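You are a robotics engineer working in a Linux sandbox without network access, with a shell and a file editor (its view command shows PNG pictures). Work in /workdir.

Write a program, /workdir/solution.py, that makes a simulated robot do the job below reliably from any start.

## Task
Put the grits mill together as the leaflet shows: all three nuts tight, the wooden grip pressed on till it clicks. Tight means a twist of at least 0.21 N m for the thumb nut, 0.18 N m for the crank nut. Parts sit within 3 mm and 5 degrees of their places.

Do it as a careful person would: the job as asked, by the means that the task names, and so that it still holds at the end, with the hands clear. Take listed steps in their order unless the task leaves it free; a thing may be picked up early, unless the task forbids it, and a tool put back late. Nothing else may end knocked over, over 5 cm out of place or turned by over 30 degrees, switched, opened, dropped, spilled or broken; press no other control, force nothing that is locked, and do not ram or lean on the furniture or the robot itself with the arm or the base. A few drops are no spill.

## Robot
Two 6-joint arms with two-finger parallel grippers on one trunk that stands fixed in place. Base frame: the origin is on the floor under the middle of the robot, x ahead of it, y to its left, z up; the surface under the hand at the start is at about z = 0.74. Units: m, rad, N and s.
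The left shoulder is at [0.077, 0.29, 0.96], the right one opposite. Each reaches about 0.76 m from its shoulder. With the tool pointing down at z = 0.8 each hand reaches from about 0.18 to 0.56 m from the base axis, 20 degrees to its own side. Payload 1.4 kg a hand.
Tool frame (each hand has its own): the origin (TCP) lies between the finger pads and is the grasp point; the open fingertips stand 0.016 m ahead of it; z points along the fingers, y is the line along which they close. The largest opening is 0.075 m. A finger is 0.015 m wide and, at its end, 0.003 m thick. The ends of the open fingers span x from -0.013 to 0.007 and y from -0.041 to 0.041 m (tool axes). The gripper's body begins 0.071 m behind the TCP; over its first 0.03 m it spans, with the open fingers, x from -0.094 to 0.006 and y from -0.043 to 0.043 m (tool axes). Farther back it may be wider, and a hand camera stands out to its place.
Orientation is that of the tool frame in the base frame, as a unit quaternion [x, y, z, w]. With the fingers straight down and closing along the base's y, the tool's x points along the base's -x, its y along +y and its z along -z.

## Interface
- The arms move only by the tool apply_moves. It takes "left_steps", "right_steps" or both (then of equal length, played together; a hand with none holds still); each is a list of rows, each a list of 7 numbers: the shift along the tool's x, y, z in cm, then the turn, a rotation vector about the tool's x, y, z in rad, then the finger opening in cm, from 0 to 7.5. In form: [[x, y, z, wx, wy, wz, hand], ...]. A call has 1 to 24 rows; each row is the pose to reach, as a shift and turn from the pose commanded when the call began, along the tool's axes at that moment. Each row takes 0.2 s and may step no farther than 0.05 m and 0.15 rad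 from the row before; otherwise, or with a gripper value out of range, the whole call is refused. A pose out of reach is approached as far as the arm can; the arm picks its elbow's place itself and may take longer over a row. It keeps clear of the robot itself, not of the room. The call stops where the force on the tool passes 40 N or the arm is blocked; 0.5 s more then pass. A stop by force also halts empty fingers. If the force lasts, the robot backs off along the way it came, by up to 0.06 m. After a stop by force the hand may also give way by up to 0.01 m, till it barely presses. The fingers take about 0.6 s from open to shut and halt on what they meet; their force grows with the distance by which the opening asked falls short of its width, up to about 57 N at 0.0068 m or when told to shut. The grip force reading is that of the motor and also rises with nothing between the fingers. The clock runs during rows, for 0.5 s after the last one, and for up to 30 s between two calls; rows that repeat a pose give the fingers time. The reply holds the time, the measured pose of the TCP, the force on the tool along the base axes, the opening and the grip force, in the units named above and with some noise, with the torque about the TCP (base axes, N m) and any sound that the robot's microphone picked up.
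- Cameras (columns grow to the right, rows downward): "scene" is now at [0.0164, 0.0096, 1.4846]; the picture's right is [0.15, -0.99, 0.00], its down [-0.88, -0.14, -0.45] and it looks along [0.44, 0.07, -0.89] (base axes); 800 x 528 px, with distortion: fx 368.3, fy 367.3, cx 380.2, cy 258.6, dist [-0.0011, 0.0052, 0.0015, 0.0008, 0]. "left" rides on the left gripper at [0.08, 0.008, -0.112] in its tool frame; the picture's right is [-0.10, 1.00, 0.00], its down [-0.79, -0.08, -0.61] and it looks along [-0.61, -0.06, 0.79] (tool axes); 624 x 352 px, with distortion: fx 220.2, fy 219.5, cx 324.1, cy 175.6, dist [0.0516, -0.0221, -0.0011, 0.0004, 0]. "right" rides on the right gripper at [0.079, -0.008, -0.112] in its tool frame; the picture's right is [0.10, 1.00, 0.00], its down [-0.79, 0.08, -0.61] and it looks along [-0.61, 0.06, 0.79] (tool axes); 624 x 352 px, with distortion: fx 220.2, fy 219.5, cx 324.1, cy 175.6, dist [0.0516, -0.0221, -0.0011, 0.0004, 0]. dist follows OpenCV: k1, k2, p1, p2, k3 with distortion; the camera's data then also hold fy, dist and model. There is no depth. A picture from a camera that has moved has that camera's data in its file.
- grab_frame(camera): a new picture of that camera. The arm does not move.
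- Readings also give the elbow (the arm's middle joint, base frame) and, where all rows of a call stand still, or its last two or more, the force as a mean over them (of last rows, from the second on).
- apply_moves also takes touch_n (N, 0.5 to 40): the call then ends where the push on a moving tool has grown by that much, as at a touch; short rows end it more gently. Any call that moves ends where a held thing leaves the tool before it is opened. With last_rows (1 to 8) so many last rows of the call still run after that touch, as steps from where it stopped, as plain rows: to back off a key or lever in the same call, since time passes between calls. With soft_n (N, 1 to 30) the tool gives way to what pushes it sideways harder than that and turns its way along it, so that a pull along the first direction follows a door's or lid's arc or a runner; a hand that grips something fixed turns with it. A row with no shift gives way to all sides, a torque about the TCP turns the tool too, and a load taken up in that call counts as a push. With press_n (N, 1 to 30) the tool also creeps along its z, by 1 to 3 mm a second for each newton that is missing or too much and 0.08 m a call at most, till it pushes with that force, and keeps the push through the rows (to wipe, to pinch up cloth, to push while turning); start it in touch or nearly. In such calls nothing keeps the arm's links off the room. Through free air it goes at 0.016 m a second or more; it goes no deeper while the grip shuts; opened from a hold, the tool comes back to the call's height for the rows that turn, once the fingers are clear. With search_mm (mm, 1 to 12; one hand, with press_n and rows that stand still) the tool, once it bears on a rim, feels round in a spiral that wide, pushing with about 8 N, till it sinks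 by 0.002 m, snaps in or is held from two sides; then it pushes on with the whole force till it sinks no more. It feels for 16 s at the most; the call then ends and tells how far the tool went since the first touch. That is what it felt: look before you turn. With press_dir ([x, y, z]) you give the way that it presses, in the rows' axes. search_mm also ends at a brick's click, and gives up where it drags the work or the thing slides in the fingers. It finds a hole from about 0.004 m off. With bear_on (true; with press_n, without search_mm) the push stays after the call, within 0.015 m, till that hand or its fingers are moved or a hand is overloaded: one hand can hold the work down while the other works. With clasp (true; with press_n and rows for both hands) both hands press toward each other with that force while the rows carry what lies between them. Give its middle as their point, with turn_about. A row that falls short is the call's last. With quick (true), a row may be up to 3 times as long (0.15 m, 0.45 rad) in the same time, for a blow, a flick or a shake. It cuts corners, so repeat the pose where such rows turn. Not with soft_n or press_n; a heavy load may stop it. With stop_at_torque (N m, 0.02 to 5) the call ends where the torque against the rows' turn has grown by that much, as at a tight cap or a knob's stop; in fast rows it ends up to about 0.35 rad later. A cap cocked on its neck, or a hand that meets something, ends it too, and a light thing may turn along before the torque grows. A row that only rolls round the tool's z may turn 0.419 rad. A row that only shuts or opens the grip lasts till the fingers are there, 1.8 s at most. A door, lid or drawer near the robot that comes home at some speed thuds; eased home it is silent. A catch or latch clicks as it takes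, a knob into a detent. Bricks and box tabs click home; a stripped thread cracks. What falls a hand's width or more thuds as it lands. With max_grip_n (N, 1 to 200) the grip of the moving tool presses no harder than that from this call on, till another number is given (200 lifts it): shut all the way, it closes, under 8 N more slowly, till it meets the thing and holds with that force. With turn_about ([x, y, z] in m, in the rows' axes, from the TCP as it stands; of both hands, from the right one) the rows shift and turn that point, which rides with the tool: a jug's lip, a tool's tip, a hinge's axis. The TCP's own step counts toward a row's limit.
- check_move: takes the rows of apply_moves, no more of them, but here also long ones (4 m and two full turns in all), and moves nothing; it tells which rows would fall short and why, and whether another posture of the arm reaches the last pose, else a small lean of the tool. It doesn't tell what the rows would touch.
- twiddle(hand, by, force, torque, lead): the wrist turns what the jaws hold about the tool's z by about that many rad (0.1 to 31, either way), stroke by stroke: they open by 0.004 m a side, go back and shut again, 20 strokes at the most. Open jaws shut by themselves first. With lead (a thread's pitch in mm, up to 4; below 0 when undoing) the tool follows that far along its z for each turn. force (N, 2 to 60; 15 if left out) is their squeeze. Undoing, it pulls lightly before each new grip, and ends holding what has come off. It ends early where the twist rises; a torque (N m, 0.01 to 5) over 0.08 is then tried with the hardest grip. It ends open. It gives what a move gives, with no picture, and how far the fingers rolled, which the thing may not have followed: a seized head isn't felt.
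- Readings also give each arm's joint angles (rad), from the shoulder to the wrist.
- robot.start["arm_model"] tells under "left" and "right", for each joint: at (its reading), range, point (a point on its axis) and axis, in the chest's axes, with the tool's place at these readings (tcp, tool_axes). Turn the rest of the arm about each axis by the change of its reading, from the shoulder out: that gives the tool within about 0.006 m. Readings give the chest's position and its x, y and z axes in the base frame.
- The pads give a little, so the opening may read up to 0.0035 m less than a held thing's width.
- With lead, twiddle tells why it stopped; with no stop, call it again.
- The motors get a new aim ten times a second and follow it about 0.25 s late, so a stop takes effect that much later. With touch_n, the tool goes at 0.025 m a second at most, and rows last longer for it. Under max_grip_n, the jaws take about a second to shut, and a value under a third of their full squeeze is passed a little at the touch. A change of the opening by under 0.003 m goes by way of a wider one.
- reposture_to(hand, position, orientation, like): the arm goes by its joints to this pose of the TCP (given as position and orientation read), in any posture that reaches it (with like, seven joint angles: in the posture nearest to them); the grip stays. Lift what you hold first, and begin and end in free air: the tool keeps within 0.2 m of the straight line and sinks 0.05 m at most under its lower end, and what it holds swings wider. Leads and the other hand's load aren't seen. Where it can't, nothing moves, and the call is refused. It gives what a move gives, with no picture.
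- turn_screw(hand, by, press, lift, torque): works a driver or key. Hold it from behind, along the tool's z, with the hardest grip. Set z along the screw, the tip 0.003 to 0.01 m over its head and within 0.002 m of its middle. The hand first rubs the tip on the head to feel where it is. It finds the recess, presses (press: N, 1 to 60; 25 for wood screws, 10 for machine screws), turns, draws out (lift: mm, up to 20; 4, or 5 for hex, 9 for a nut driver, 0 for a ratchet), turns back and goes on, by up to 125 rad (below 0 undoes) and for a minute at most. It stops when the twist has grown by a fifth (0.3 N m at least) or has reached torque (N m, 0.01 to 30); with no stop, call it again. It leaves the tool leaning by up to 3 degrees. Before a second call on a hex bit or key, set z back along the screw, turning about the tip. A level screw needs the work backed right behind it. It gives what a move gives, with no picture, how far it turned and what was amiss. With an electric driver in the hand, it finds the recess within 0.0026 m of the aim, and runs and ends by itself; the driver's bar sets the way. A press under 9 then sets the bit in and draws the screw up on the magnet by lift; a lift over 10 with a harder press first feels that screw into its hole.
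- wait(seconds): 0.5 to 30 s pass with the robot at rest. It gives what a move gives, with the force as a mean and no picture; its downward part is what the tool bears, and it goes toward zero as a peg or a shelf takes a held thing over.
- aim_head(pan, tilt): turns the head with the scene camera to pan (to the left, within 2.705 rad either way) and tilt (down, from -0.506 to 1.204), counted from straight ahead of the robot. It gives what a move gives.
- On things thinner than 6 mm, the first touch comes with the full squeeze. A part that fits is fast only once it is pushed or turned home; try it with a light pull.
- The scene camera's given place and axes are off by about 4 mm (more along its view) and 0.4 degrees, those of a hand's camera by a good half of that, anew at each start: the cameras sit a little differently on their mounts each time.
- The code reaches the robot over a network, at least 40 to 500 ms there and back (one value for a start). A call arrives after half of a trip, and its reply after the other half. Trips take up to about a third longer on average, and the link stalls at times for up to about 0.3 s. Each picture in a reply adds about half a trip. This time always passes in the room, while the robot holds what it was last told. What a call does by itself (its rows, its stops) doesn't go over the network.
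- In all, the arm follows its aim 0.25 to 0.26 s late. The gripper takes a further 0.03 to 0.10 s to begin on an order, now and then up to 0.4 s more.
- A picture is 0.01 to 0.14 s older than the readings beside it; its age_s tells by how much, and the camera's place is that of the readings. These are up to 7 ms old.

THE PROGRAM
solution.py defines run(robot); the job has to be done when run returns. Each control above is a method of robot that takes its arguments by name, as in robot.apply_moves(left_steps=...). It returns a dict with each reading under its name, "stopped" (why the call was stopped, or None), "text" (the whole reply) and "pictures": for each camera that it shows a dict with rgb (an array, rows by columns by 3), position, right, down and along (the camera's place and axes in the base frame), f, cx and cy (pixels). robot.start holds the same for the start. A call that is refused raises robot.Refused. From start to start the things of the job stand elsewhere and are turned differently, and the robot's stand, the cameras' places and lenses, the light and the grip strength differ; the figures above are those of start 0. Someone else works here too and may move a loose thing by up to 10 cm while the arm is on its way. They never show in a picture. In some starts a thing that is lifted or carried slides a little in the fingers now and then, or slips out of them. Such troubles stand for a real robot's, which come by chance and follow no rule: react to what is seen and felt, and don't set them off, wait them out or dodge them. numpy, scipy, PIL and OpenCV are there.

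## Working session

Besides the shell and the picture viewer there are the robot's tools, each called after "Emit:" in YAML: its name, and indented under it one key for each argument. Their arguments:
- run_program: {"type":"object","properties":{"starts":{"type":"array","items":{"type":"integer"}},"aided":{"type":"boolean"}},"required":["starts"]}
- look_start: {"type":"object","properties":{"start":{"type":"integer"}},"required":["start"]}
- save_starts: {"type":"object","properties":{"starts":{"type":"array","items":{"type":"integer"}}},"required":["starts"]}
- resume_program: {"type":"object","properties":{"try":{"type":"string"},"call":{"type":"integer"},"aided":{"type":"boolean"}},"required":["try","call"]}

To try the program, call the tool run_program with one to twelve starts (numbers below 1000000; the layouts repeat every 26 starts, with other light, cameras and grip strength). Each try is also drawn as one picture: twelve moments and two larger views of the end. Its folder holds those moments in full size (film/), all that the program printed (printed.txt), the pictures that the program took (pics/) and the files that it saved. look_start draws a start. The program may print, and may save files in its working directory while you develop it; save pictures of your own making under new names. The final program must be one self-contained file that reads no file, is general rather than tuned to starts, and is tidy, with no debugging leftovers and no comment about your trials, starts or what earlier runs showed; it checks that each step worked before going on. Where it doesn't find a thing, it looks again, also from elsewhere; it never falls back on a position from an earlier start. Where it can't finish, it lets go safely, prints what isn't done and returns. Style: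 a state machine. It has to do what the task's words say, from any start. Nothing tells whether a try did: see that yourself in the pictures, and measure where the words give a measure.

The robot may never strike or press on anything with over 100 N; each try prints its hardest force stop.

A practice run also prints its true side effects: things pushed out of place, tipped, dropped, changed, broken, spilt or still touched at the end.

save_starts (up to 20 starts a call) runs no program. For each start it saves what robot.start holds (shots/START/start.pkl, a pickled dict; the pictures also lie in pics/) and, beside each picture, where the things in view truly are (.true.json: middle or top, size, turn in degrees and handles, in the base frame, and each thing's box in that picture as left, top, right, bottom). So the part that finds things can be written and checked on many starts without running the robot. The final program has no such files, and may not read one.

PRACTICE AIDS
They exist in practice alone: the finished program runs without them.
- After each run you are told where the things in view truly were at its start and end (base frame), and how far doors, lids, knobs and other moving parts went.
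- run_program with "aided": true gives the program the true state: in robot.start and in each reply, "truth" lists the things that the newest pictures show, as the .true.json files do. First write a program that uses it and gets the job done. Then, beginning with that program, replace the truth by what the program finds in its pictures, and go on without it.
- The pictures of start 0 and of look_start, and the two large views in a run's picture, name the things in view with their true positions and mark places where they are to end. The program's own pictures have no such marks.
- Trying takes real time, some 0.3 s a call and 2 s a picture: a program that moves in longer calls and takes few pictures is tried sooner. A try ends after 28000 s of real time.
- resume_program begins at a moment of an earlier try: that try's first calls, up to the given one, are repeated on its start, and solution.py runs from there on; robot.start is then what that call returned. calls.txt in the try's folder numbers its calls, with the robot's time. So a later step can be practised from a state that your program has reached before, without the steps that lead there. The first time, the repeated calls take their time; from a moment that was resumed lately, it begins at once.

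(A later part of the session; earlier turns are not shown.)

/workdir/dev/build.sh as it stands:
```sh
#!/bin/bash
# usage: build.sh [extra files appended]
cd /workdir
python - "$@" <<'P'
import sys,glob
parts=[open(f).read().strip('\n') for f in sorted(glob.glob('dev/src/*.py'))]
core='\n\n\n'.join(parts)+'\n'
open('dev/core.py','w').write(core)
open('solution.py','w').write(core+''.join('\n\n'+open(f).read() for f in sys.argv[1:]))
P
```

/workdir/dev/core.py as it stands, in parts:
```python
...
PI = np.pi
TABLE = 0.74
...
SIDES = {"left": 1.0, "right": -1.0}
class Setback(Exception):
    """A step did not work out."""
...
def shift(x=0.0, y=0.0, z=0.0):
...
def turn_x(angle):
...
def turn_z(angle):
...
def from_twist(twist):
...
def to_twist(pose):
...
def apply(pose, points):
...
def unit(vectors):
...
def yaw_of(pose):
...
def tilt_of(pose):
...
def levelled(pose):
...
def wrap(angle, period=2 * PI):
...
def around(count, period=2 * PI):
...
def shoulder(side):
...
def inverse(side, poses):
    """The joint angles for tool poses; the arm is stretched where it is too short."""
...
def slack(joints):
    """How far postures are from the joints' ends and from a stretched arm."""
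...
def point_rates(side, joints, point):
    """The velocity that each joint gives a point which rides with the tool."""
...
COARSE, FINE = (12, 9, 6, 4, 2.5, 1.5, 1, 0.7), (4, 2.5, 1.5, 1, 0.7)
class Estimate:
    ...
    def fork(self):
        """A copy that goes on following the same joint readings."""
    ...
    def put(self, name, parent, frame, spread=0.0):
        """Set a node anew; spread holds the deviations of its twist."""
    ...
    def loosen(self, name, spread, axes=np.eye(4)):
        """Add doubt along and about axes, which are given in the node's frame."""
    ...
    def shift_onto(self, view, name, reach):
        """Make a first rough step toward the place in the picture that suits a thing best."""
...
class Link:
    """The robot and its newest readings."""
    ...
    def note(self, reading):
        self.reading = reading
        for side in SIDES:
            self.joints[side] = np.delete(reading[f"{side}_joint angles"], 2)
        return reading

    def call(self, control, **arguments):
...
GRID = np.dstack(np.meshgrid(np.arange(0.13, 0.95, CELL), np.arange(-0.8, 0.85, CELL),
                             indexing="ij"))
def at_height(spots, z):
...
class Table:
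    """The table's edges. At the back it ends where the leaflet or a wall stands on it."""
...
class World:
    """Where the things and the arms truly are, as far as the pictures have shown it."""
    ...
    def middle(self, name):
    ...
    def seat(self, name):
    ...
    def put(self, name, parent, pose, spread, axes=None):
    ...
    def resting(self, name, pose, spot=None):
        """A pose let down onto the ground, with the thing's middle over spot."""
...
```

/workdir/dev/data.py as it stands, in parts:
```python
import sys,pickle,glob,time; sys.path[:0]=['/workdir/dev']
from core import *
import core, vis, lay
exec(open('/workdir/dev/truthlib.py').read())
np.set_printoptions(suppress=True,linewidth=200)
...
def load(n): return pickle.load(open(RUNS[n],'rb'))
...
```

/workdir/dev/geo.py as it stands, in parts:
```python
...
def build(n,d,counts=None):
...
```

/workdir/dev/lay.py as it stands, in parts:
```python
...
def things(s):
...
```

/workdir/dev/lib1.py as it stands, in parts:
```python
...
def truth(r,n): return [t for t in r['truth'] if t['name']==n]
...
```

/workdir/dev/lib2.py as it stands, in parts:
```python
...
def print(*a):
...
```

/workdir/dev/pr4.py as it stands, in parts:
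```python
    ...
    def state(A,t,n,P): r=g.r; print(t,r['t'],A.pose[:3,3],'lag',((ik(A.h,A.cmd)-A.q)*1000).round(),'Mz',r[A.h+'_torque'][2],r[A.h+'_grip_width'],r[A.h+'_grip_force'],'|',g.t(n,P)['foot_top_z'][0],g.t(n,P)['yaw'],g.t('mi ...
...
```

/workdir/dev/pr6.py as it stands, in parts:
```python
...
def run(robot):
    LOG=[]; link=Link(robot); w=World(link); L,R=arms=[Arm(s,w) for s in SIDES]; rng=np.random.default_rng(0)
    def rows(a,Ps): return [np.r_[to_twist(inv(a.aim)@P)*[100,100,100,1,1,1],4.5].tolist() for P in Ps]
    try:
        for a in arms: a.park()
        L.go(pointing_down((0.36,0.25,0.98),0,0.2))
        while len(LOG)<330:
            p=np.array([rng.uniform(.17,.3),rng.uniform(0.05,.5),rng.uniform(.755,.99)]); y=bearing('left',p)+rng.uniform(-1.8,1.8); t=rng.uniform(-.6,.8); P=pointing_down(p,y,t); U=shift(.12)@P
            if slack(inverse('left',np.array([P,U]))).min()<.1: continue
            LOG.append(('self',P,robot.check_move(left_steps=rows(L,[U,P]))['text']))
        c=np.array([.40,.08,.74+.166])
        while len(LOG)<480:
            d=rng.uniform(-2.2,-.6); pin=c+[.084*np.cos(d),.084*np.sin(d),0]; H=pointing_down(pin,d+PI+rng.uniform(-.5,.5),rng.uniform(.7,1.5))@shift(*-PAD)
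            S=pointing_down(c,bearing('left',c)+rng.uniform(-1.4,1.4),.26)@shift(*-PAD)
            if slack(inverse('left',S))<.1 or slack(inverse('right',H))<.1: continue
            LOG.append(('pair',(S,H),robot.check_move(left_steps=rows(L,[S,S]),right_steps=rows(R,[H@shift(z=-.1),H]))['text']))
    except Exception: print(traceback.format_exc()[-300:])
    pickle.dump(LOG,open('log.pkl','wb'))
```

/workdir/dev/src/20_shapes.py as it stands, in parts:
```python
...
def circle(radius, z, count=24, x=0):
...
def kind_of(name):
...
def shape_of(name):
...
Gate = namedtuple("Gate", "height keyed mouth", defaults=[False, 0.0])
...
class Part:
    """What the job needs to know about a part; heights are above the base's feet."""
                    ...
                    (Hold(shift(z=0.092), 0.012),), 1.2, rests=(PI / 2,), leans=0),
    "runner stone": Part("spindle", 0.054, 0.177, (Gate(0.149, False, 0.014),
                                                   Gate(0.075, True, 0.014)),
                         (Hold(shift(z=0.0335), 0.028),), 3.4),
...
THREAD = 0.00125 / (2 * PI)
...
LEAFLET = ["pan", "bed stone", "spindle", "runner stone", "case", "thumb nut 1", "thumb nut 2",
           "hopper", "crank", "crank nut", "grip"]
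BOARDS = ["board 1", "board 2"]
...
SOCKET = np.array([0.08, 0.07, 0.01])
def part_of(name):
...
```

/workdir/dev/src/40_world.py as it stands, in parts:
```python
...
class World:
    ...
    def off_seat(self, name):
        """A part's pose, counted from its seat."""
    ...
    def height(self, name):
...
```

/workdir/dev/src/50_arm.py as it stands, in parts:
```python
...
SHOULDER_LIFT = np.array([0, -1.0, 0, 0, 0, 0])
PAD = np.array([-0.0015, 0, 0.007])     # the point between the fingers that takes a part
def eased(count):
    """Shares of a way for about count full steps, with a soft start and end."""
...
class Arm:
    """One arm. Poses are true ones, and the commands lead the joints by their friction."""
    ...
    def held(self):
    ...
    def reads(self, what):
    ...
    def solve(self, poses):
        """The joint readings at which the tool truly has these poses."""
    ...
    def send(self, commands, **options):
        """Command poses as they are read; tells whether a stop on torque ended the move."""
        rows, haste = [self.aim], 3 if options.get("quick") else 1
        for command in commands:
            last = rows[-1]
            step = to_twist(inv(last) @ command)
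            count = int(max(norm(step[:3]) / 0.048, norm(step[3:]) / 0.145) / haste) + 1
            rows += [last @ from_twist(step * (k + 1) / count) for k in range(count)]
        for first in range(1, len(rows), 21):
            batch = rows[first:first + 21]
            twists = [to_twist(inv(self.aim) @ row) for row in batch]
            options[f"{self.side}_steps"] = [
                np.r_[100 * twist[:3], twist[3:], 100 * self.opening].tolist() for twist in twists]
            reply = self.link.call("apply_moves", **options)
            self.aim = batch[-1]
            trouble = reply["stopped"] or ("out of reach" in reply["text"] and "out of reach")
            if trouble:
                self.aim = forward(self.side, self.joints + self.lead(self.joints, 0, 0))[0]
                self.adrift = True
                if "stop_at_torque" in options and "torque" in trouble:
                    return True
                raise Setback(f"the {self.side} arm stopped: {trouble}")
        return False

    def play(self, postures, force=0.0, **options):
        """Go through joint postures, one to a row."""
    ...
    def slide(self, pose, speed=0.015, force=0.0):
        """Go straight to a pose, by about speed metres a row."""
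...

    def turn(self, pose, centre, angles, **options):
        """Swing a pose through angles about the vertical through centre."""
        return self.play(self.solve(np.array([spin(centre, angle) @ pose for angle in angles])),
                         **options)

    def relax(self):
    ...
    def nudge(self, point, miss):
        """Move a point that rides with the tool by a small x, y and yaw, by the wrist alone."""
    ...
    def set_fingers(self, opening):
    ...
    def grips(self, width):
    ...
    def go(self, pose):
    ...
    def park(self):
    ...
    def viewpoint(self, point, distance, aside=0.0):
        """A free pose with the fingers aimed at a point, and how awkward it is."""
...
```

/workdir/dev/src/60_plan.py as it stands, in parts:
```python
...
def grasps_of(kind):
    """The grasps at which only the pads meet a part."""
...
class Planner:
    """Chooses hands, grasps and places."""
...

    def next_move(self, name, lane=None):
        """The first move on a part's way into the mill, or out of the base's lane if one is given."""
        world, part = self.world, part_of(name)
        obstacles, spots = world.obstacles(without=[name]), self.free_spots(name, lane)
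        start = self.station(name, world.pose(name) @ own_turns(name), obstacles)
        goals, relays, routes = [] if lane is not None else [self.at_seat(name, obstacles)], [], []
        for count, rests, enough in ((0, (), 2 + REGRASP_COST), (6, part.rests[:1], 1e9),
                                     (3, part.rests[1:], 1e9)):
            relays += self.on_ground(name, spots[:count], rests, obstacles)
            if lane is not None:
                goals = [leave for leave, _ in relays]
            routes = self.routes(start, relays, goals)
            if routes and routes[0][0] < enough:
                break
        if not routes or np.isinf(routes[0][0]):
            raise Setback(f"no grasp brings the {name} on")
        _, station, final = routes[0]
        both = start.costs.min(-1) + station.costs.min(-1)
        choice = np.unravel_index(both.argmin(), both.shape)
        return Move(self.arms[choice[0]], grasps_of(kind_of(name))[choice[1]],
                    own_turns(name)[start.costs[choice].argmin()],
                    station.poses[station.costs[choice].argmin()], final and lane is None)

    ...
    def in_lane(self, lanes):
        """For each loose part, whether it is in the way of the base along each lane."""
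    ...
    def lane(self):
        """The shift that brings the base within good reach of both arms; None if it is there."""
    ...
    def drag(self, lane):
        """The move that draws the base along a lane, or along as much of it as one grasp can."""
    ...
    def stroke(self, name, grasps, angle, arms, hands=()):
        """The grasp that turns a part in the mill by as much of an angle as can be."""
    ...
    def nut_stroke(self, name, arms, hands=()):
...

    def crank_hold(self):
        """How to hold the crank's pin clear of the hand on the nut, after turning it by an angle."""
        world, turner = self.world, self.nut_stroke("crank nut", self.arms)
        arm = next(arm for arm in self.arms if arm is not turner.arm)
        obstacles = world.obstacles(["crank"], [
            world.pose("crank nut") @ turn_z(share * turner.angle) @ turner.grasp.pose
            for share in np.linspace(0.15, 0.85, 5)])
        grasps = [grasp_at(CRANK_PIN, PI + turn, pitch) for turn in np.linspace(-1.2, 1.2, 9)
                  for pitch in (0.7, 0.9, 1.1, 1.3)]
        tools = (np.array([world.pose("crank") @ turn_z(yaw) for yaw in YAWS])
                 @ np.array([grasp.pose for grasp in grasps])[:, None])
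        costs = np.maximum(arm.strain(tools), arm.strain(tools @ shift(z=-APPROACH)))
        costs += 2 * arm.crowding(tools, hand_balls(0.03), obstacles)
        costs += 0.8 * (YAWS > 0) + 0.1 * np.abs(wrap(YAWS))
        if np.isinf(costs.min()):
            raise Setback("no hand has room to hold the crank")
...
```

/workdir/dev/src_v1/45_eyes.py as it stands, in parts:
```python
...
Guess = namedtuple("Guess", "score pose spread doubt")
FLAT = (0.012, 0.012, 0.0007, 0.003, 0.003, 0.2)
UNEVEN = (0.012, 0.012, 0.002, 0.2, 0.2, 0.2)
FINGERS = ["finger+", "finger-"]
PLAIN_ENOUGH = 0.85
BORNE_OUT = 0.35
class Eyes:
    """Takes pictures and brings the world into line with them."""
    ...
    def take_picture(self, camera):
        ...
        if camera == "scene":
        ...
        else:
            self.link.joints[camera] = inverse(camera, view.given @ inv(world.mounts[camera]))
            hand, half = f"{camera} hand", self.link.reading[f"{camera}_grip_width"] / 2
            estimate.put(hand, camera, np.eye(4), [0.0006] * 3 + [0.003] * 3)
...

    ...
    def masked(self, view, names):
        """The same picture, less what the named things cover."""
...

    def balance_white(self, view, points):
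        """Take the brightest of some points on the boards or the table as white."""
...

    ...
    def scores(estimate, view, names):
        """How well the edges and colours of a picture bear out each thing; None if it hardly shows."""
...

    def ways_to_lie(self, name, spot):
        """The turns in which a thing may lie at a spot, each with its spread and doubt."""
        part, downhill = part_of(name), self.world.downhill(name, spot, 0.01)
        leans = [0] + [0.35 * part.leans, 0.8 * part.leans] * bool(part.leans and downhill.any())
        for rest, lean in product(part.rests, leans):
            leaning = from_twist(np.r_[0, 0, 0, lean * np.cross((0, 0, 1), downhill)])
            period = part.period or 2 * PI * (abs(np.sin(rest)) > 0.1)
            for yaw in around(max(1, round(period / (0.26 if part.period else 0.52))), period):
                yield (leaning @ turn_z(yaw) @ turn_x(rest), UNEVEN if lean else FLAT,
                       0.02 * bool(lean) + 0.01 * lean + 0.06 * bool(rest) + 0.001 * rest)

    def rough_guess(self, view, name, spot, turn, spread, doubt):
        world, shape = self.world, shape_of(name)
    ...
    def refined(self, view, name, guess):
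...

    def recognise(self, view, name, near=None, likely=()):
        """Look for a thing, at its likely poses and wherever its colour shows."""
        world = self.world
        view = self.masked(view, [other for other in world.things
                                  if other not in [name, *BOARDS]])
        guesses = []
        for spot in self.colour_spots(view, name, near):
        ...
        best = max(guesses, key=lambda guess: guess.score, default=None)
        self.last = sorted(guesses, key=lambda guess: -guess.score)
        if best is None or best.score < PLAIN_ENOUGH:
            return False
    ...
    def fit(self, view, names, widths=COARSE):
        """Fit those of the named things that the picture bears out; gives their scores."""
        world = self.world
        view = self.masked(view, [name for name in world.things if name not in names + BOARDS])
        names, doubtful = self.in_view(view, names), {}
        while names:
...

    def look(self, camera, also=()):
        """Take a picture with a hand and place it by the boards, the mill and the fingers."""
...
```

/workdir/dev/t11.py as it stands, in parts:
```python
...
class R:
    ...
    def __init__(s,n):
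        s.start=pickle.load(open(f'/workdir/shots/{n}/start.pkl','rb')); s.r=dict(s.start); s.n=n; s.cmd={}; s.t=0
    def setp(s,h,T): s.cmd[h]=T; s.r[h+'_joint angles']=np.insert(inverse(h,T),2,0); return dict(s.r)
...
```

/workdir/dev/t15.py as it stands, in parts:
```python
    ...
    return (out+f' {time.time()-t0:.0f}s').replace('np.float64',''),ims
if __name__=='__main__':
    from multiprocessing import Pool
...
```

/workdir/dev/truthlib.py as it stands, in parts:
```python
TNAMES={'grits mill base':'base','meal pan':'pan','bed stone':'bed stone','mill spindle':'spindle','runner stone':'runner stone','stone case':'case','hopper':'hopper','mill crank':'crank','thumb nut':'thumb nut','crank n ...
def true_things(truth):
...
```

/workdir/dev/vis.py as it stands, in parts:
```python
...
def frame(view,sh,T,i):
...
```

```bash
cd /workdir/dev; python - <<'P'
f='src/20_shapes.py'; s=open(f).read()
s=s.replace('''Part("spindle", 0.054, 0.177, (Gate(0.149, False, 0.014),
                                                   Gate(0.075, True, 0.014)),''','''Part("base", 0.054, 0.177, (Gate(0.149, False, 0.014), Gate(0.075, True, 0.014)),''')
open(f,'w').write(s)

f='src/45_eyes.py'; s=open(f).read()
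a=s.index('    def ways_to_lie'); b=s.index('    def rough_guess')
s=s[:a]+'''    def ways_to_lie(self, name, spot):
        """The turns in which a thing may lie at a spot, each with its spread and doubt."""
        part, downhill = part_of(name), self.world.downhill(name, spot, 0.012)
        leans = [0] + [share * part.leans for share in (0.05, 0.45, 0.85)] * bool(downhill.any())
        for rest, lean in product(part.rests, sorted(set(leans))):
            leaning = from_twist(np.r_[0, 0, 0, lean * np.cross((0, 0, 1), downhill)])
            period = part.period or 2 * PI * (abs(np.sin(rest)) > 0.1)
            for yaw in around(max(1, round(period / (0.26 if part.period else 0.52))), period):
                yield (leaning @ turn_z(yaw) @ turn_x(rest), UNEVEN if lean else FLAT,
                       0.02 * bool(lean) + 0.01 * lean + 0.06 * bool(rest) + 0.001 * rest)

'''+s[b:]
s=s.replace('''        view = self.masked(view, [other for other in world.things
                                  if other not in [name, *BOARDS]])
        guesses = []''','''        view, guesses = self.clear_for(view, [name]), []''')
s=s.replace('''        view = self.masked(view, [name for name in world.things if name not in names + BOARDS])
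''','''        view = self.clear_for(view, names)
''')
s=s.replace('''    def balance_white(''','''    def clear_for(self, view, names):
        """The same picture, less what covers the named things."""
        return self.masked(view, [name for name in self.world.things if name not in names + BOARDS])

    def balance_white(''')
s=s.replace("        self.last = sorted(guesses, key=lambda guess: -guess.score)\n","")
s=s.replace('''    def recognise(self''','''    def confirms(self, view, name):
        """Whether a thing shows where it is believed to be."""
        guess = Guess(0, self.world.pose(name), (0.002, 0.002, 0.001, 0.02, 0.02, 0.02), 0)
        return self.refined(self.clear_for(view, [name]), name, guess).score > 0.85 * PLAIN_ENOUGH

    def recognise(self''')
s=s.replace('''    def look(self, camera''','''    def follow(self, view, name, spread, axes=np.eye(4), turns=(0,)):
        """Catch up with a thing that may have jumped; tells whether it was found."""
        view, before = self.clear_for(view, [name]), self.world.estimate
        best = self.scores(before, view, [name])[name] or 0
        for turn in turns:
            trial = before.fork()
            trial.frame[name] = trial.frame[name] @ turn_z(turn)
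            trial.loosen(name, spread, axes)
            trial.shift_onto(view, name, 25)
            trial.fit(view, [name], COARSE[2:])
            score = self.scores(trial, view, [name])[name] or 0
            if score > best + 0.07 * (self.world.estimate is before):
                self.world.estimate, best = trial, score
        return best > BORNE_OUT

    def look(self, camera''')
open(f,'w').write(s)

f='src/50_arm.py'; s=open(f).read()
s=s.replace('''    def turn(self, pose''','''    def descend(self, pose):
        """Go down to a pose in short legs; tells whether nothing held the hand up."""
        start = self.pose
        twist = to_twist(inv(start) @ pose)
        legs = int(norm(twist[:3]) / 0.02) + 1
        for leg in range(legs):
            stop = start @ from_twist(twist * (leg + 1) / legs)
            self.slide(stop, 0.008)
            if self.pose[2, 3] > stop[2, 3] + 0.0045:
                return False
        return True

    def turn(self, pose''')
open(f,'w').write(s)
P
cat > src/65_skills.py <<'E'
# ---------------------------------------------------------------------------- handwork

PLAINEST_FIRST = ["case", "runner stone", "hopper", "pan", "bed stone", "crank", "thumb nut 1",
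                  "thumb nut 2", "grip", "crank nut", "spindle"]
IN_HAND = np.array([0.002, 0.0005, 0.0015, 0.015, 0.04, 0.015])
SLID = (0.005, 0.0005, 0.005, 0.03, 0.2, 0.06)
SHOVED = (0.01, 0.01, 0, 0, 0, 0.1)
UNCHECKED = (0.001, 0.001, 0.004, 0.03, 0.03, 0.05)
SEATED = (0.0007, 0.0007, 0.0005, 0.007, 0.007, 0.02)
HOVER, DIP = 0.005, 0.007
OFFSETS = np.vstack([(0, 0, 0), circle(0.0015, 0, 6), circle(0.003, 0, 8)])[:, :2]
KEY_STEP, KEY_STEPS = 0.15, 7


class Worker:
    """The looks and moves that the steps of the job are made of."""

    def __init__(self, robot):
        self.link = Link(robot)
        self.world = World(self.link)
        self.eyes = Eyes(self.world)
        self.arms = [Arm(side, self.world) for side in SIDES]
        self.planner = Planner(self.world, self.arms)
        self.name, self.arm = "base", self.arms[0]      # the part and the arm at work
        self.holder = None                              # the arm that holds the crank still
        self.width = 0.0                                # the width of what was last taken

    @property
    def part(self):
        return part_of(self.name)

    def use(self, arm):
        """Work with one arm, or with none; the idle ones get out of the way."""
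        for other in sorted(self.arms, key=lambda other: other is not self.arm):
            if other not in (arm, self.holder):
                other.park()
        self.arm = arm or self.arm

    def overlook(self):
        """Look from above for every loose part that is not where it was."""
        world = self.world
        self.use(None)
        view = self.eyes.take_picture("scene")
        names = ["base"] * (len(world.mill) == 1) + [name for name in PLAINEST_FIRST
                                                     if name not in world.mill]
        stale = [name for name in names
                 if name in world.things and not self.eyes.confirms(view, name)]
        world.things = [name for name in world.things if name not in stale]
        for name in names:
            if name not in world.things and not self.recognise(view, name) and name in stale:
                world.things.append(name)

    def recognise(self, view, name, near=None):
        """Look for a part on the ground, where it last was, and the spindle in its socket."""
        world = self.world
        likely = [(world.pose(name), UNEVEN)] if name in world.things else []
        if name == "spindle":
            likely += [(world.pose(board) @ turn_z(yaw) @ shift(*SOCKET), UPRIGHT)
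                       for board, yaw in product(BOARDS, (0, PI))]
        found = self.eyes.recognise(view, name, near, likely)
        if found and name == "spindle" and tilt_of(world.pose(name)) < 0.2:
            if norm(world.off_seat(name)[:2, 3]) > 0.1:
                world.put("socket", None, levelled(world.pose(name)), 0)
        return found

    def look_at(self, point, distance, arms, aside=0.0):
        """Take a picture of a point with the handier arm; None if none can."""
        choices = [(*arm.viewpoint(point, distance, aside), arm) for arm in arms]
        pose, _, arm = min(choices, key=lambda choice: choice[1]
                           + 2 * norm(point - shoulder(choice[2].side)))
        if pose is None:
            return None
        self.use(arm)
        arm.opening = 0.06
        arm.go(pose)
        return self.eyes.look(arm.side)

    def look_at_mill(self):
        """Take a picture from where the hand is, and make sure of the mill and the load."""
        world, arm = self.world, self.arm
        if arm.held:
            self.check_grip()
            world.estimate.loosen(arm.held, 0.3 * IN_HAND, arm.grasp @ shift(*PAD))
        if "spindle" in world.mill:
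            world.estimate.loosen("spindle", (0, 0, 0, 0.003, 0.003, 0))
        if "crank" in world.mill:
            world.estimate.loosen("crank", (0, 0, 0, 0.005, 0.005, 0.04))
        view = self.eyes.look(arm.side)
        for name, turns in (("base", (0, 0.2, -0.2)), ("crank", around(18))):
            if name in world.mill and (view.scores.get(name) or 1) < BORNE_OUT:
                if not self.eyes.follow(view, name, SHOVED if name == "base" else UNCHECKED,
                                        turns=turns):
                    raise Setback(f"the {name} is not where it was")
        if arm.held and not self.eyes.follow(view, arm.held, SLID, arm.grasp @ shift(*PAD)):
            raise Setback("it sits oddly in the fingers")
        return view

    def take_hold(self, name, arm, grasp):
        """Come up to a part, look at it once more and close the fingers on it."""
        world = self.world
        self.use(arm)
        arm.opening = grasp.width + part_of(name).gap
        arm.go(world.pose(name) @ grasp.pose @ shift(z=-APPROACH))
        if name in world.mill:
            self.look_at_mill()
        elif not self.eyes.confirms(self.eyes.look(arm.side, [name]), name):
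            raise Setback("it is not where it was")
        goal = world.pose(name) @ grasp.pose
        arm.slide(goal @ shift(z=-0.02))
        arm.slide(goal, 0.008)
        if norm((arm.pose - goal)[:3, 3]) > 0.005:
            raise Setback("the fingers met something")
        self.width = grasp.width
        self.close()

    def close(self):
        self.arm.set_fingers(0)
        self.check_grip()

    def check_grip(self):
        if not self.arm.grips(self.width):
            raise Setback("the fingers do not have it")

    def release(self, arm):
        """Let go and draw the fingers back."""
        self.world.held.pop(arm.side, None)
        arm.load = 0.0
        if arm.opening == 0:
            arm.relax()
            arm.set_fingers(min(float(arm.reads("grip_width")) + 0.015, 0.075))
        for way in (arm.pose @ shift(z=-APPROACH), shift(z=APPROACH) @ arm.pose):
            if slack(arm.solve(way)) > 0:
                return arm.slide(way)

    def way_out(self, pose):
        """How far the part must rise from a pose to be free."""
        off = (inv(self.world.seat(self.name)) @ pose)[:3, 3] if self.part.host in self.world.mill else (1, 1, 1)
        return max(RISE, (self.part.clear - self.part.seat - off[2]) * (norm(off[:2]) < 0.05))

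    def over_seat(self, height, turn=0.0):
        """The tool's pose that holds the part square over its seat, at a height."""
        yaw = yaw_of(self.world.off_seat(self.name)) + turn + self.yaw_miss()
        return (self.world.seat(self.name) @ shift(z=height - self.part.seat) @ turn_z(yaw)
                @ self.arm.grasp)

    def yaw_miss(self):
        """The turn that brings the case's ears over the studs."""
        return -wrap(yaw_of(self.world.off_seat("case")), PI) if self.name == "case" else 0.0

    def straight_to(self, height):
        """The tool's pose that has the part straight above or below, at a height."""
        axis = self.world.seat(self.name)[:3, 2]
        return shift(*axis * (height - self.world.height(self.name))) @ self.arm.pose

    def lower(self, height):
        """Let the part down to a height, and free it where it catches."""
        for _ in range(3):
            if (self.arm.descend(self.straight_to(height))
                    or self.world.height(self.name) < self.part.seat + 0.006):
                return
            self.pass_gate(Gate(self.world.height(self.name)))
        raise Setback("it jams on its way down")

    def pass_gate(self, gate):
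        """Set the part down on a tight spot, shifted or turned anew each time, till it sinks in."""
        world, arm, name = self.world, self.arm, self.name
        unshifted = KEY_STEPS * gate.keyed
        for attempt in range(unshifted + len(OFFSETS)):
            if world.height(name) < gate.height + HOVER / 2:
                arm.slide(self.straight_to(gate.height + HOVER))
            if attempt and gate.keyed:
                turn = -KEY_STEP * (-1) ** ((attempt - 1) // KEY_STEPS)
                arm.slide(self.over_seat(gate.height + HOVER, turn))
            self.look_at_mill()
            off = world.off_seat(name)
            if tilt_of(off) > 0.03 or norm(off[:2, 3]) > 0.005:
                arm.slide(self.over_seat(gate.height + HOVER))
            pressed = self.land(gate, OFFSETS[max(attempt - unshifted, 0)])
            if world.height(name) > gate.height - 0.0035:
                arm.turn(pressed, world.pose(name)[:3, 3],
                         (0.03 if name == "case" else 0.08) * np.array([1, 1, 0, -1, -1, 0]))
            if self.has_passed(gate):
                return
        raise Setback("it does not go on")

    def has_passed(self, gate):
        """A nut sinks only a little before its thread bites, so it must be seen to sit squarely."""
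        if not self.part.tight:
            return self.world.height(self.name) < gate.height - 0.0035
        self.look_at_mill()
        return norm(self.world.off_seat(self.name)[:2, 3]) < 0.0015

    def land(self, gate, offset):
        """Line the part up by the wrist and let it down by the shoulder; gives the aim."""
        world, arm = self.world, self.arm
        target = apply(world.seat(self.name), (*offset, gate.height + gate.mouth - self.part.seat))
        for tries_left in (3, 2, 1, 0):
            mouth = apply(world.pose(self.name), (0, 0, gate.mouth))
            rate = point_rates(arm.side, arm.joints, mouth)[:, 1]
            angle = (target - mouth)[2] / rate[2]
            miss = np.r_[(target - mouth - rate * angle)[:2], self.yaw_miss()]
            if norm(miss * (1, 1, 0.07)) < 0.0006 or not tries_left:
                break
            arm.nudge(mouth, miss)
        angle -= DIP / rate[2]
        pressed = shift(*rate * angle) @ arm.pose
        arm.play([arm.joints - SHOULDER_LIFT * angle * share for share in eased(2)])
        return pressed

    def mount(self, rise, spread):
        """Count the part as in the mill, so far above its seat."""
        world, name = self.world, self.name
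        pose = world.seat(name) @ shift(z=rise) @ turn_z(yaw_of(world.off_seat(name)))
        world.put(name, self.part.host, pose, spread, pose)
        if name not in world.mill:
            world.mill.append(name)
E
cat > src/70_job.py <<'E'
# ---------------------------------------------------------------------------- the job

State = enum.Enum("State", "SURVEY CALIBRATE CHOOSE DRAW_BASE FIND PICK SET_DOWN INSERT PRESS "
                           "LET_GO CHECK HOLD_CRANK SCREW INSPECT RECOVER GIVE_UP DONE")
DRAG_FORCE = 11.0
MOST_SETBACKS, MOST_VISITS = 6, 16


class Job(Worker):
    """The state machine: each state's method does its step and gives the next state."""

    def __init__(self, robot):
        super().__init__(robot)
        self.state, self.todo, self.tightened = State.SURVEY, list(LEAFLET), set()
        self.setbacks, self.visits = Counter(), Counter()
        self.lane = None            # the shift that the base still has to make
        self.move = None            # what is being done with the part
        self.origin = None          # where it was taken from

    def run(self):
        while self.state is not State.DONE:
            self.step()

    def step(self):
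        self.visits[self.name, self.state] += 1
        if (self.visits[self.name, self.state] > MOST_VISITS
                or self.setbacks[self.name] > MOST_SETBACKS):
            self.state = State.GIVE_UP
        try:
            self.state = getattr(self, self.state.name.lower())()
        except Setback as setback:
            print(f"{self.name}: {setback}")
            self.setbacks[self.name] += 1
            self.state = State.RECOVER

    # ------------------------------------------------------------------------ getting ready

    def survey(self):
        """Find the table, the boards, the base and the parts from above."""
        world, eyes, tries = self.world, self.eyes, self.setbacks["base"]
        self.use(None)
        self.link.call("aim_head", pan=0.05 + 0.06 * tries * (-1) ** tries, tilt=1.05)
        view = eyes.take_picture("scene")
        eyes.balance_white(view, at_height(GRID[42:112:2, 80:330:2].reshape(-1, 2), TABLE))
        eyes.find_table(view)
        world.things = []
        for name in [*BOARDS, "base"]:
            if not eyes.recognise(view, name):
                raise Setback(f"the {name} is not to be seen")
        world.mill = ["base"]
        self.overlook()
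        return State.CALIBRATE

    def calibrate(self):
        """Learn each arm's errors from two looks at the base."""
        for arm, aside in product(self.arms, (0.5, -0.5)):
            self.look_at(self.world.middle("base"), 0.13, [arm], aside)
        return State.CHOOSE

    def choose(self):
        """Take up the leaflet's next part, once the base is within reach."""
        if not self.todo:
            return State.INSPECT
        self.overlook()
        self.lane = self.planner.lane() if self.world.mill == ["base"] else None
        if self.lane is None:
            self.name = self.todo[0]
            return State.CHECK if self.name in self.world.mill else State.FIND
        in_the_way = [name for name, found in self.planner.in_lane(self.lane).items() if found]
        self.name = max(in_the_way, key=lambda name: shape_of(name).height, default="base")
        return State.FIND if in_the_way else State.DRAW_BASE

    def draw_base(self):
        """Slide the base nearer by its boss."""
        world, move = self.world, self.planner.drag(self.lane)
        self.take_hold("base", move.arm, move.grasp)
        before, goal = move.arm.pose, move.target @ move.grasp.pose
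        move.arm.slide(goal, 0.01, DRAG_FORCE * unit((goal - before)[:3, 3]))
        move.arm.relax()
        moved = levelled(move.arm.pose @ inv(before) @ world.pose("base"))
        world.put("base", None, world.resting("base", moved), FLAT)
        self.release(move.arm)
        self.look_at_mill()
        return State.CHOOSE

    # ------------------------------------------------------------------------ moving a part

    def find(self):
        """Look closely where the part was last seen, and then all over the table."""
        world, name, table = self.world, self.name, self.world.table
        spots = [np.array([table.front + x, y, TABLE + 0.02]) for x in (0.05, 0.22, 0.39)
                 for y in np.linspace(table.right + 0.12, table.left - 0.12, 6)]
        looks = [(spot, 0.12) for spot in spots]
        if name in world.things:
            looks.sort(key=lambda look: norm(look[0] - world.middle(name)))
            looks.insert(0, (world.middle(name), shape_of(name).height / 2 + 0.06))
        for spot, distance in looks:
            view = self.look_at(spot, distance, self.arms, (0, 0.7, -0.7)[self.setbacks[name] % 3])
            if view and self.recognise(view, name, spot):
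                return State.PICK if norm(world.middle(name) - spot) < 0.05 else State.FIND
        self.setbacks[name] += 2
        raise Setback("it is nowhere to be seen")

    def pick(self):
        """Take the part and lift it."""
        world, name = self.world, self.name
        self.move = arm, grasp, turn, _, final = self.planner.next_move(name, self.lane)
        self.take_hold(name, arm, grasp._replace(pose=turn @ grasp.pose))
        self.origin = world.pose(name) @ turn
        off = to_twist(inv(self.origin @ grasp.pose) @ arm.pose) * (1, 0, 1, 0, 1, 0)
        world.put(name, f"{arm.side} hand", arm.pose @ inv(grasp.pose @ from_twist(off)), IN_HAND,
                  arm.pose @ shift(*PAD))
        world.held[arm.side], arm.load = name, self.part.weight
        arm.slide(shift(z=self.way_out(self.origin)) @ arm.pose)
        self.check_grip()
        return State.INSERT if final else State.SET_DOWN

    def set_down(self):
        """Leave the part on the ground, out of the way or for a better grasp."""
        world, arm, target = self.world, self.arm, self.move.target
        arm.go(shift(z=self.way_out(target)) @ target @ arm.grasp)
        self.eyes.follow(self.eyes.look(arm.side), self.name, SLID, arm.grasp @ shift(*PAD))
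        arm.slide(shift(z=self.way_out(target) - 0.015) @ target @ arm.grasp)
        arm.descend(shift(z=-0.002) @ target @ arm.grasp)
        world.put(self.name, None, world.pose(self.name), UNEVEN)
        self.release(arm)
        return State.FIND if self.lane is None else State.CHOOSE

    def insert(self):
        """Bring the part over its seat and down through each tight spot."""
        arm, part = self.arm, self.part
        arm.go(shift(z=part.clear - part.seat) @ self.move.target @ arm.grasp)
        self.look_at_mill()
        arm.slide(self.over_seat(max(part.clear - 0.008, part.gates[0].height + HOVER)))
        for gate in part.gates:
            self.lower(gate.height + HOVER)
            self.pass_gate(gate)
        if self.name == "grip":
            return State.PRESS
        if part.tight:
            arm.turn(arm.pose, self.world.middle(self.name), -4 * YAW_STEP * eased(8),
                     force=(0, 0, -2))
        else:
            self.lower(part.seat - 0.002)
        return State.LET_GO

    def press(self):
        """Push the grip on, harder each time, till it clicks."""
        clicks, home = self.link.clicks, self.straight_to(self.part.seat)
        for force in (0, 6, 12, 18, 24, 30):
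            self.arm.slide(home, 0.004, (0, 0, -force))
            if self.link.clicks > clicks:
                return State.LET_GO
        raise Setback("it does not click")

    def let_go(self):
        """Leave the part in the mill."""
        self.mount(max(self.world.off_seat(self.name)[2, 3], 0), UNCHECKED)
        self.release(self.arm)
        return State.CHECK

    def check(self):
        """See that the part sits in its place, from other sides too if it seems not to."""
        world, name = self.world, self.name
        slack_nut = self.part.tight and name not in self.tightened
        rise = world.off_seat(name)[2, 3]
        for aside in (None, 0.7, -0.7):
            self.mount(rise, UNCHECKED)
            if aside or norm(self.arm.pose[:3, 3] - world.middle(name)) > 0.15:
                view = self.look_at(world.middle(name), 0.09, self.arms, aside or 0)
            else:
                view = self.look_at_mill()
            if view and self.sits(view, name, 0.011 if slack_nut else 0.0028):
                break
        else:
            world.mill.remove(name)
            self.tightened.discard(name)
            raise Setback("it does not sit in its place")
        if slack_nut:
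            return State.HOLD_CRANK if name == "crank nut" else State.SCREW
        self.mount(0, SEATED)
        self.todo.remove(name)
        return State.CHOOSE

    def sits(self, view, name, most_rise):
        off = self.world.off_seat(name)
        return ((view.scores.get(name) or 0) > BORNE_OUT and norm(off[:2, 3]) < 0.003
                and off[2, 3] < most_rise and tilt_of(off) < 0.087)

    # ------------------------------------------------------------------------ the nuts

    def hold_crank(self):
        """Swing the crank toward the free hand, which then holds its pin."""
        world, hold = self.world, self.planner.crank_hold()
        if not hold.angle:
            self.take_hold("crank", hold.arm, hold.grasp)
            self.holder = hold.arm
            return State.SCREW
        arm, grasp, angle, _ = self.planner.stroke("crank", grasps_of("crank"), hold.angle, self.arms)
        self.take_hold("crank", arm, grasp)
        arm.turn(arm.pose, world.pose("crank")[:3, 3], angle * eased(abs(angle) / 0.1))
        world.estimate.frame["crank"] = world.estimate.frame["crank"] @ turn_z(angle)
        self.release(arm)
        self.look_at_mill()
        return State.HOLD_CRANK

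    def screw(self):
        """Run the nut down stroke by stroke, and wring it tight where it stops."""
        world, name = self.world, self.name
        arm, grasp, sweep, _ = self.planner.nut_stroke(
            name, [arm for arm in self.arms if arm is not self.holder],
            [self.holder.pose] if self.holder else [])
        self.take_hold(name, arm, grasp)
        centre, rise = world.seat(name)[:3, 3], np.clip(world.off_seat(name)[2, 3], 0, 0.007)
        home = world.seat(name) @ turn_z(yaw_of(world.off_seat(name))) @ grasp.pose
        stopped, frictions, turned = False, [], 0.0
        while name not in self.tightened:
            if turned > rise / THREAD + 25:
                raise Setback("it does not come tight")
            start = shift(z=max(rise - turned * THREAD, 0)) @ home
            if turned:
                back = wrap(yaw_of(arm.pose @ inv(start)) + 2) - 2
                arm.set_fingers(grasp.width + 0.011)
                arm.turn(start, centre, back * (1 - eased(-back / 0.35)), quick=True)
                self.close()
            if stopped:
                arm.turn(start, centre, -0.6 * eased(10), force=(0, 0, -1))
                stopped = False
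                if arm.reads("torque")[2] - np.median(frictions or 0.15) > 1.2 * self.part.tight:
                    self.tightened.add(name)
            else:
                stopped = arm.turn(start, centre, sweep * eased(-sweep / 0.135),
                                   force=(0, 0, -1.5), stop_at_torque=0.15)
                frictions += [] if stopped else [arm.reads("torque")[2]]
            turned += max(2 - wrap(yaw_of(arm.pose @ inv(start)) + 2), 0.5)
        self.mount(0, UNCHECKED)
        self.release(arm)
        if self.holder:
            self.release(self.holder)
            self.holder = None
        return State.CHECK

    # ------------------------------------------------------------------------ the end

    def inspect(self):
        """Look the mill over once more, and take the hands away."""
        self.look_at(self.world.middle("crank nut"), 0.08, self.arms)
        self.use(None)
        print("The mill is put together.")
        return State.DONE

    def recover(self):
        """Get free after a setback, and start that part afresh."""
        world, arm = self.world, self.arm
        if arm.held and arm.reads("grip_width") > 0.0007:
            arm.slide(shift(z=self.way_out(world.pose(self.name)) - 0.02) @ arm.pose)
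            if self.move.final and self.setbacks[self.name] % 2:
                return State.INSERT
            self.move = self.move._replace(target=self.origin, final=False)
            return State.SET_DOWN
        if arm.held:
            world.put(self.name, None, world.resting(self.name, world.pose(self.name)), UNEVEN)
        self.release(arm)
        if self.holder:
            self.release(self.holder)
            self.holder = None
        return State.CHOOSE if world.mill else State.SURVEY

    def give_up(self):
        """Put back what is held, take the hands away and tell what is left."""
        try:
            if self.arm.held and self.arm.reads("grip_width") > 0.0007:
                self.move = self.move._replace(target=self.origin)
                self.recover()
                self.set_down()
            self.recover()
            self.use(None)
        except Setback as setback:
            print(f"{self.name}: {setback}")
        print("Not done:", ", ".join(self.todo))
        return State.DONE


def run(robot):
    Job(robot).run()
E
python - <<'P'
f='/workdir/dev/src/45_eyes.py'; s=open(f).read()
s=s.replace('FINGERS = [','UPRIGHT = (0.002, 0.002, 0.001, 0.02, 0.02, 0)\nFINGERS = [')
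open(f,'w').write(s)
P
cat > fake.py <<'E'
"""Blind kinematic fake: exercises planner + job logic on all layouts."""
import sys,pickle,time,traceback; sys.path[:0]=['/workdir/dev']
from core import *
import core, lay
exec(open('/workdir/dev/truthlib.py').read())
np.set_printoptions(suppress=True,linewidth=200,precision=2)
class R:
    class Refused(Exception): pass
    def __init__(s,n):
        s.start=pickle.load(open(f'/workdir/shots/{n}/start.pkl','rb')); s.r=dict(s.start); s.r['stopped']=None; s.n=n; s.cmd={}; s.t=0; s.k=0; s.pics=0; s.calls=0
    def setp(s,h,T): s.calls+=1; s.cmd[h]=T; s.r[h+'_joint angles']=np.insert(inverse(h,T),2,0); return dict(s.r)
    def reposture_to(s,hand,position,orientation,like):
        T=shift(*position); T[:3,:3]=Rotation.from_quat(orientation).as_matrix(); return s.setp(hand,T)
    def apply_moves(s,**k):
        h='left' if 'left_steps' in k else 'right'; r=np.array(k[h+'_steps']); s.t+=len(r)*.2+.8; q=3 if k.get('quick') else 1
        d=np.diff(np.vstack([np.zeros(7),r]),axis=0); assert norm(d[:,:3],axis=1).max()<5*q and 0<=r[:,6].min() and r[:,6].max()<=7.5
        s.r[h+'_grip_width']=r[-1,6]/100 or s.job.width; s.r['text']='click' if s.job.state is State.PRESS else ''; s.r['stopped']=None
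        s.r[h+'_torque']=[0,0,0.6]
        if 'stop_at_torque' in k:
            s.k+=1; s.r[h+'_torque']=[0,0,0.1]
            if s.k%3==0: s.r['stopped']='torque'
        return s.setp(h,s.cmd[h]@from_twist(r[-1,:6]/[100,100,100,1,1,1]))
    def aim_head(s,**k): return dict(s.r)
class V: scores=Counter({n:1 for n in LEAFLET+['base']})
class FakeEyes:
    def __init__(s,w,r): s.w=w; s.r=r; s.tt=true_things(lay.things(r.n))
    def take_picture(s,c): s.r.pics+=1; return V
    def look(s,c,also=()): s.r.pics+=1; return V
    def balance_white(s,*a): pass
    def find_table(s,v):
        f=min(min(t['centre'][0]-min(t['size'][:2])/2 for T,t in s.tt.values())-0.03,0.29); l=max(t['centre'][1]+t['size'][1]/2 for T,t in s.tt.values())+0.04
        s.w.table=Table((GRID[...,0]>f)&(GRID[...,0]<f+.55)&(GRID[...,1]<l)&(GRID[...,1]>l-1.28))
    def confirms(s,*a): return True
    def follow(s,*a,**k): return True
    def recognise(s,v,name,near=None,likely=()):
        w=s.w
        if name in w.things:
            P=w.pose(name)
            if s.r.job.visits[name,State.SET_DOWN]:
                t=tilt_of(P); rest=min(part_of(name).rests,key=lambda r:abs(r-t)); ax=unit(np.cross((0,0,1),P[:3,2])); w.put(name,None,w.resting(name,from_twist(np.r_[0,0,0,ax*(rest-t)])@P,w.middle(name)),FLAT)
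            return True
        if name not in s.tt:
            if near is None: return False
            w.put(name,None,w.resting(name,np.eye(4),np.array([w.table.front+.04,-.25])),FLAT); return True
        T,t=s.tt[name]; c=np.array(t['centre'])
        if t['tilt']>2 and name!='spindle':
            d=w.downhill(name,c,0.005)
            if name=='crank': d=T[:3,0]*(np.sign(T[:3,0]@d) or 1)
            if not d.any(): d=np.array([np.cos(s.r.n),np.sin(s.r.n),0])
            T=w.resting(name,from_twist(np.r_[0,0,0,np.radians(t['tilt'])*np.cross((0,0,1),d)])@T,c)
        w.put(name,None,T,FLAT); return True
Arm.lead=lambda s,j,w,f:np.zeros(6)
def one(n):
    r=R(n); j=r.job=Job(r); j.eyes=FakeEyes(j.world,r); out=[]; t0=time.time(); core.print=lambda *a:out.append('<'+' '.join(a)+'>')
    P=j.planner
    def wrapf(name,fmt):
        f=getattr(P,name)
        def g(*a,**k):
            t=time.time(); m=f(*a,**k); out.append(fmt(m,*a)+(f'({time.time()-t:.0f}s)' if time.time()-t>3 else '')); return m
        setattr(P,name,g)
    ab=lambda n:n[:2]+n[-1]
    wrapf('next_move',lambda m,n,l:f'{ab(n)}{m.arm.side[0].upper()}{m.grasp.pitch*100:.0f}'+('' if m.final else '>'))
    wrapf('drag',lambda m,l:f'DRAG{m.arm.side[0]}{m.grasp.pitch*100:.0f}:{norm(l)*100:.0f}cm{m.target[:2,3]}')
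    wrapf('stroke',lambda m,n,*a:f'~{m.arm.side[0]}{m.grasp.pitch*100:.0f}/{m.angle:.1f}')
    wrapf('crank_hold',lambda m:f'H{m.grasp.pitch}/{m.angle:.1f}')
    try: j.run()
    except Exception: out.append(traceback.format_exc()[-700:])
    return f'{n} {r.t:.0f}s {r.calls}c {r.pics}p cpu{time.time()-t0:.0f} '+' '.join(out).replace('<The mill is put together.>','OK').replace('26/-2.9','').replace('26','')
if __name__=='__main__':
    from multiprocessing import Pool
    cv2.setNumThreads(1)
    for x in Pool(2).imap(one,[int(a) for a in sys.argv[1:]] or range(26)): print(x[:900],flush=True)
E
./build.sh; export OMP_NUM_THREADS=1; timeout 500 python fake.py 0 8
```

```text
0 793s 336c 95p cpu54 panL beeL speL rueL38 caeR50 th1R ~l th2R38 ~l horR38 crkR crtL74 ~l H1.1/0.0 ~l grpR OK
8 940s 396c 112p cpu58 horR>(10s) grpL>(10s) DRAGl62:20cm[0.4  0.06] panL74 beeL speL38 rueL38 caeR98 th1R ~r th2R50 ~l horR50 crkR50 crtR50 ~l H1.3/-2.9 ~l ~l H1.3/0.0 ~l/-2.6 grpL38 OK
```

```bash
cd /workdir/dev; df -h /workdir | tail -1; ls ../runs/015_start120/pics | head -12; head -12 ../runs/015_start120/calls.txt; python - <<'P'
from data import *
L=load(120); import glob
fs=sorted(glob.glob('/workdir/runs/015_start120/pics/*.png')); print(len(fs),len(L))
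for f in fs[:6]:
    im=cv2.imread(f)[:,:,::-1]; print(f[-16:],[i for i,e in enumerate(L[1:]) if e['pic']['rgb'].shape==im.shape and (e['pic']['rgb']==im).all()])
P
cat > debug.py <<'E'
import pickle, traceback, time, io, gzip, base64
np.set_printoptions(suppress=True,linewidth=250,precision=1)
class _Pick(pickle.Pickler):
    def persistent_id(s,o):
        if isinstance(o,type) and globals().get(o.__name__) is o and o.__module__==Job.__module__: return o.__name__
        if isinstance(o,State): return 'State.'+o.name
        if isinstance(o,_Spy): return 'ROBOT'
class _Unpick(pickle.Unpickler):
    def persistent_load(s,k): return s.robot if k=='ROBOT' else eval(k)
class _Spy:
    def __init__(s,robot): s.r=robot; s.Refused=robot.Refused; s.start=robot.start; s.n=0; s.log=[]; s.truth={}; s.t=robot.start['t']; s.out=open('out.txt','w'); s.keep('start',{},robot.start)
    def say(s,*a): s.out.write(' '.join(map(str,a))+'\n'); s.out.flush()
    def keep(s,c,k,r):
        s.t=r.get('t',s.t); s.now=r.get('truth') or []
        e={a:b for a,b in r.items() if a!='pictures'}
        if c in('start','grab_frame'): e['pictures']={a:{x:(cv2.imencode('.png',np.ascontiguousarray(y))[1] if x=='rgb' else y) for x,y in p.items()} for a,p in r.get('pictures',{}).items()}
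        s.log.append((c,k,e))
        for l in r.get('text','').split('\n'):
            if 'heard' in l or 'reach' in l or 'stopped' in l: s.say('  !',s.n,l[:200])
    def __getattr__(s,c):
        def f(**k):
            r=getattr(s.r,c)(**k); s.n+=1; s.keep(c,k,r); return r
        return f
def _truth_of(job,spy,name):
    c=job.world.middle(name); ts=[t for t in spy.now if TNAMES.get(t['name'])==kind_of(name)]
    return min(ts,key=lambda t:norm(c-t['centre']),default=None)
def _cmp(job,spy,name):
    w=job.world
    if name not in w.things: return ''
    t=_truth_of(job,spy,name); b=_truth_of(job,spy,'base')
    if b: spy.truth['base']=b
    if not t: return ''
    e=(w.middle(name)-t['centre'])*1000; b=spy.truth.get('base'); s=f'e{e.round()}'
    if b and name!='base' and part_of(name).host in w.mill and norm(w.off_seat(name)[:2,3])<.03:
        B=shift(*b['centre'][:2],TABLE)@turn_z(yaw_of(w.pose('base'))+wrap(np.radians(b['yaw'])-yaw_of(w.pose('base')),PI))
        s=f"est{apply(inv(w.pose('base')),w.middle(name))*1000-[0,0,shape_of(name).centre[2]*1000]} true{apply(inv(B),t['centre'])*1000-[0,0,shape_of(name).centre[2]*1000]}"
    return s+f" tilt {np.degrees(tilt_of(w.pose(name))):.0f}/{t['tilt']} yaw {np.degrees(yaw_of(w.pose(name))):.0f}/{t['yaw']:.0f}"
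def _instrument(get,spy):
    def after(cls,name,fn):
        f=getattr(cls,name)
        def g(s,*a,**k):
            r=f(s,*a,**k)
            try: fn(s,r,*a,**k)
            except Exception: spy.say('dbg',traceback.format_exc()[-200:])
            return r
        setattr(cls,name,g)
    cmp=lambda n=None:_cmp(get(),spy,n or get().name)
    ab=lambda n:n[:2]+n[-1]
    after(Eyes,'look',lambda s,v,c,also=():spy.say('  look',spy.n,c[0],' '.join(f'{ab(n)}{x*100:.0f}' for n,x in v.scores.items() if x is not None and (x<.45 or n in('base',get().name))),cmp()))
    after(Eyes,'recognise',lambda s,r,v,n,*a:spy.say('  rec',spy.n,v.camera[0],n,r,cmp(n) if r else ''))
    after(Worker,'look_at_mill',lambda s,r:s.arm.held and spy.say('   mill',cmp()))
    after(Worker,'land',lambda s,r,g,o:spy.say('  land',g.height,o*1000,cmp()))
    after(Worker,'has_passed',lambda s,r,g:spy.say('  passed',r,cmp()))
    after(Worker,'lower',lambda s,r,h:spy.say('  lower',round(h,3),cmp()))
    after(Worker,'take_hold',lambda s,r,n,a,g:spy.say('  hold',n,a.reads('grip_width')*1000,a.reads('grip_force'),to_twist(inv(s.world.pose(n)@g.pose)@a.pose)*1000,cmp(n)))
    after(Worker,'release',lambda s,r,a:spy.say('  released',cmp()))
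    after(Arm,'turn',lambda s,r,p,c,a,**k:'force' in k and spy.say('  turn',spy.n,round(a[-1],2),r,'Mz',s.reads('torque')[2],'F',s.reads('wrist_force'),'w',s.reads('grip_width'),cmp(),(_truth_of(get(),spy,'crank') or {}).get('yaw') if 'crank' in s.world.mill else ''))
    after(Arm,'slide',lambda s,r,p,v=0,f=0:np.any(f) and spy.say('  push',f,s.reads('wrist_force'),(s.pose-p)[:3,3]*1000,cmp()))
    after(Planner,'next_move',lambda s,m,n,l:spy.say('  plan',m.arm.side,round(m.grasp.pitch,2),m.final,m.target[:3,3]*100))
    after(Planner,'drag',lambda s,m,l:spy.say('  drag',m.arm.side,round(m.grasp.pitch,2),l*100))
    after(Planner,'stroke',lambda s,m,*a:spy.say('  stroke',m.arm.side,round(m.grasp.pitch,2),round(m.angle,2)))
    after(Planner,'crank_hold',lambda s,m:spy.say('  crank_hold',m.arm.side,round(m.grasp.pitch,2),round(m.angle,2)))
def run(robot):
    spy=_Spy(robot); cks={}
    if CHECKPOINT:
        u=_Unpick(io.BytesIO(gzip.decompress(base64.b64decode(CHECKPOINT)))); u.robot=spy; spy.n,job=u.load(); exec(PATCH)
    else: job=Job(spy)
    _instrument(lambda:job,spy); real=print; msgs=[]
    globals()['print']=lambda *a:(spy.say('>>>',*a),msgs.append(' '.join(a)[:70]))
    try:
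        while job.state is not State.DONE:
            b=io.BytesIO(); rd=job.link.reading; job.link.reading={k:v for k,v in rd.items() if k not in('pictures','truth')}; _Pick(b).dump((spy.n,job)); job.link.reading=rd; cks[spy.n]=gzip.compress(b.getvalue(),1)
            spy.say(f'#{spy.n} t{spy.t:.0f} cpu{time.process_time():.0f}',job.state.name,job.name); job.step()
            if eval(STOP): msgs.append('debug stop'); break
    except Exception: spy.say(traceback.format_exc()); msgs.append(traceback.format_exc()[-250:])
    globals()['print']=real; print(f't{spy.t:.0f}',' | '.join(msgs)[-600:])
    pickle.dump(spy.log,open('log.pkl','wb')); pickle.dump(cks,open('cks.pkl','wb'))
E
cat > dbg.sh <<'E'
#!/bin/bash
# usage: dbg.sh [STOP-expr] [try call] [patch]
cd /workdir
python - "$@" <<'P'
import sys,pickle,base64
a=sys.argv[1:]+['']*4
ck=base64.b64encode(pickle.load(open(f'runs/{a[1]}/cks.pkl','rb'))[int(a[2])]).decode() if a[1] else ''
open('dev/cfg.py','w').write(f'STOP={a[0] or "False"!r}\nCHECKPOINT={ck!r}\nPATCH={a[3]!r}\n')
P
dev/build.sh dev/truthlib.py dev/cfg.py dev/debug.py
E
chmod +x dbg.sh; ./dbg.sh "sum(job.setbacks.values())>3"; (OMP_NUM_THREADS=1 python fake.py > /workdir/p/fake.txt 2>&1 &)
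```

```text
/dev/vda        252G  3.8G   78G   5% /
000_left.json
000_left.png
000_right.json
000_right.png
000_scene.json
000_scene.png
009_scene.json
009_scene.png
013_left.json
013_left.png
016_left.json
016_left.png
1 0.8 s reposture_to
2 5.5 s apply_moves
3 7.1 s apply_moves
4 7.8 s reposture_to
5 12.0 s apply_moves
6 13.1 s aim_head
7 13.1 s grab_frame
8 18.2 s apply_moves
9 20.8 s apply_moves
10 20.8 s grab_frame
11 24.7 s apply_moves
12 24.7 s grab_frame
19 17
ics/000_left.png []
cs/000_right.png []
cs/000_scene.png []
cs/009_scene.png [0]
ics/013_left.png [1]
ics/016_left.png [2]
```

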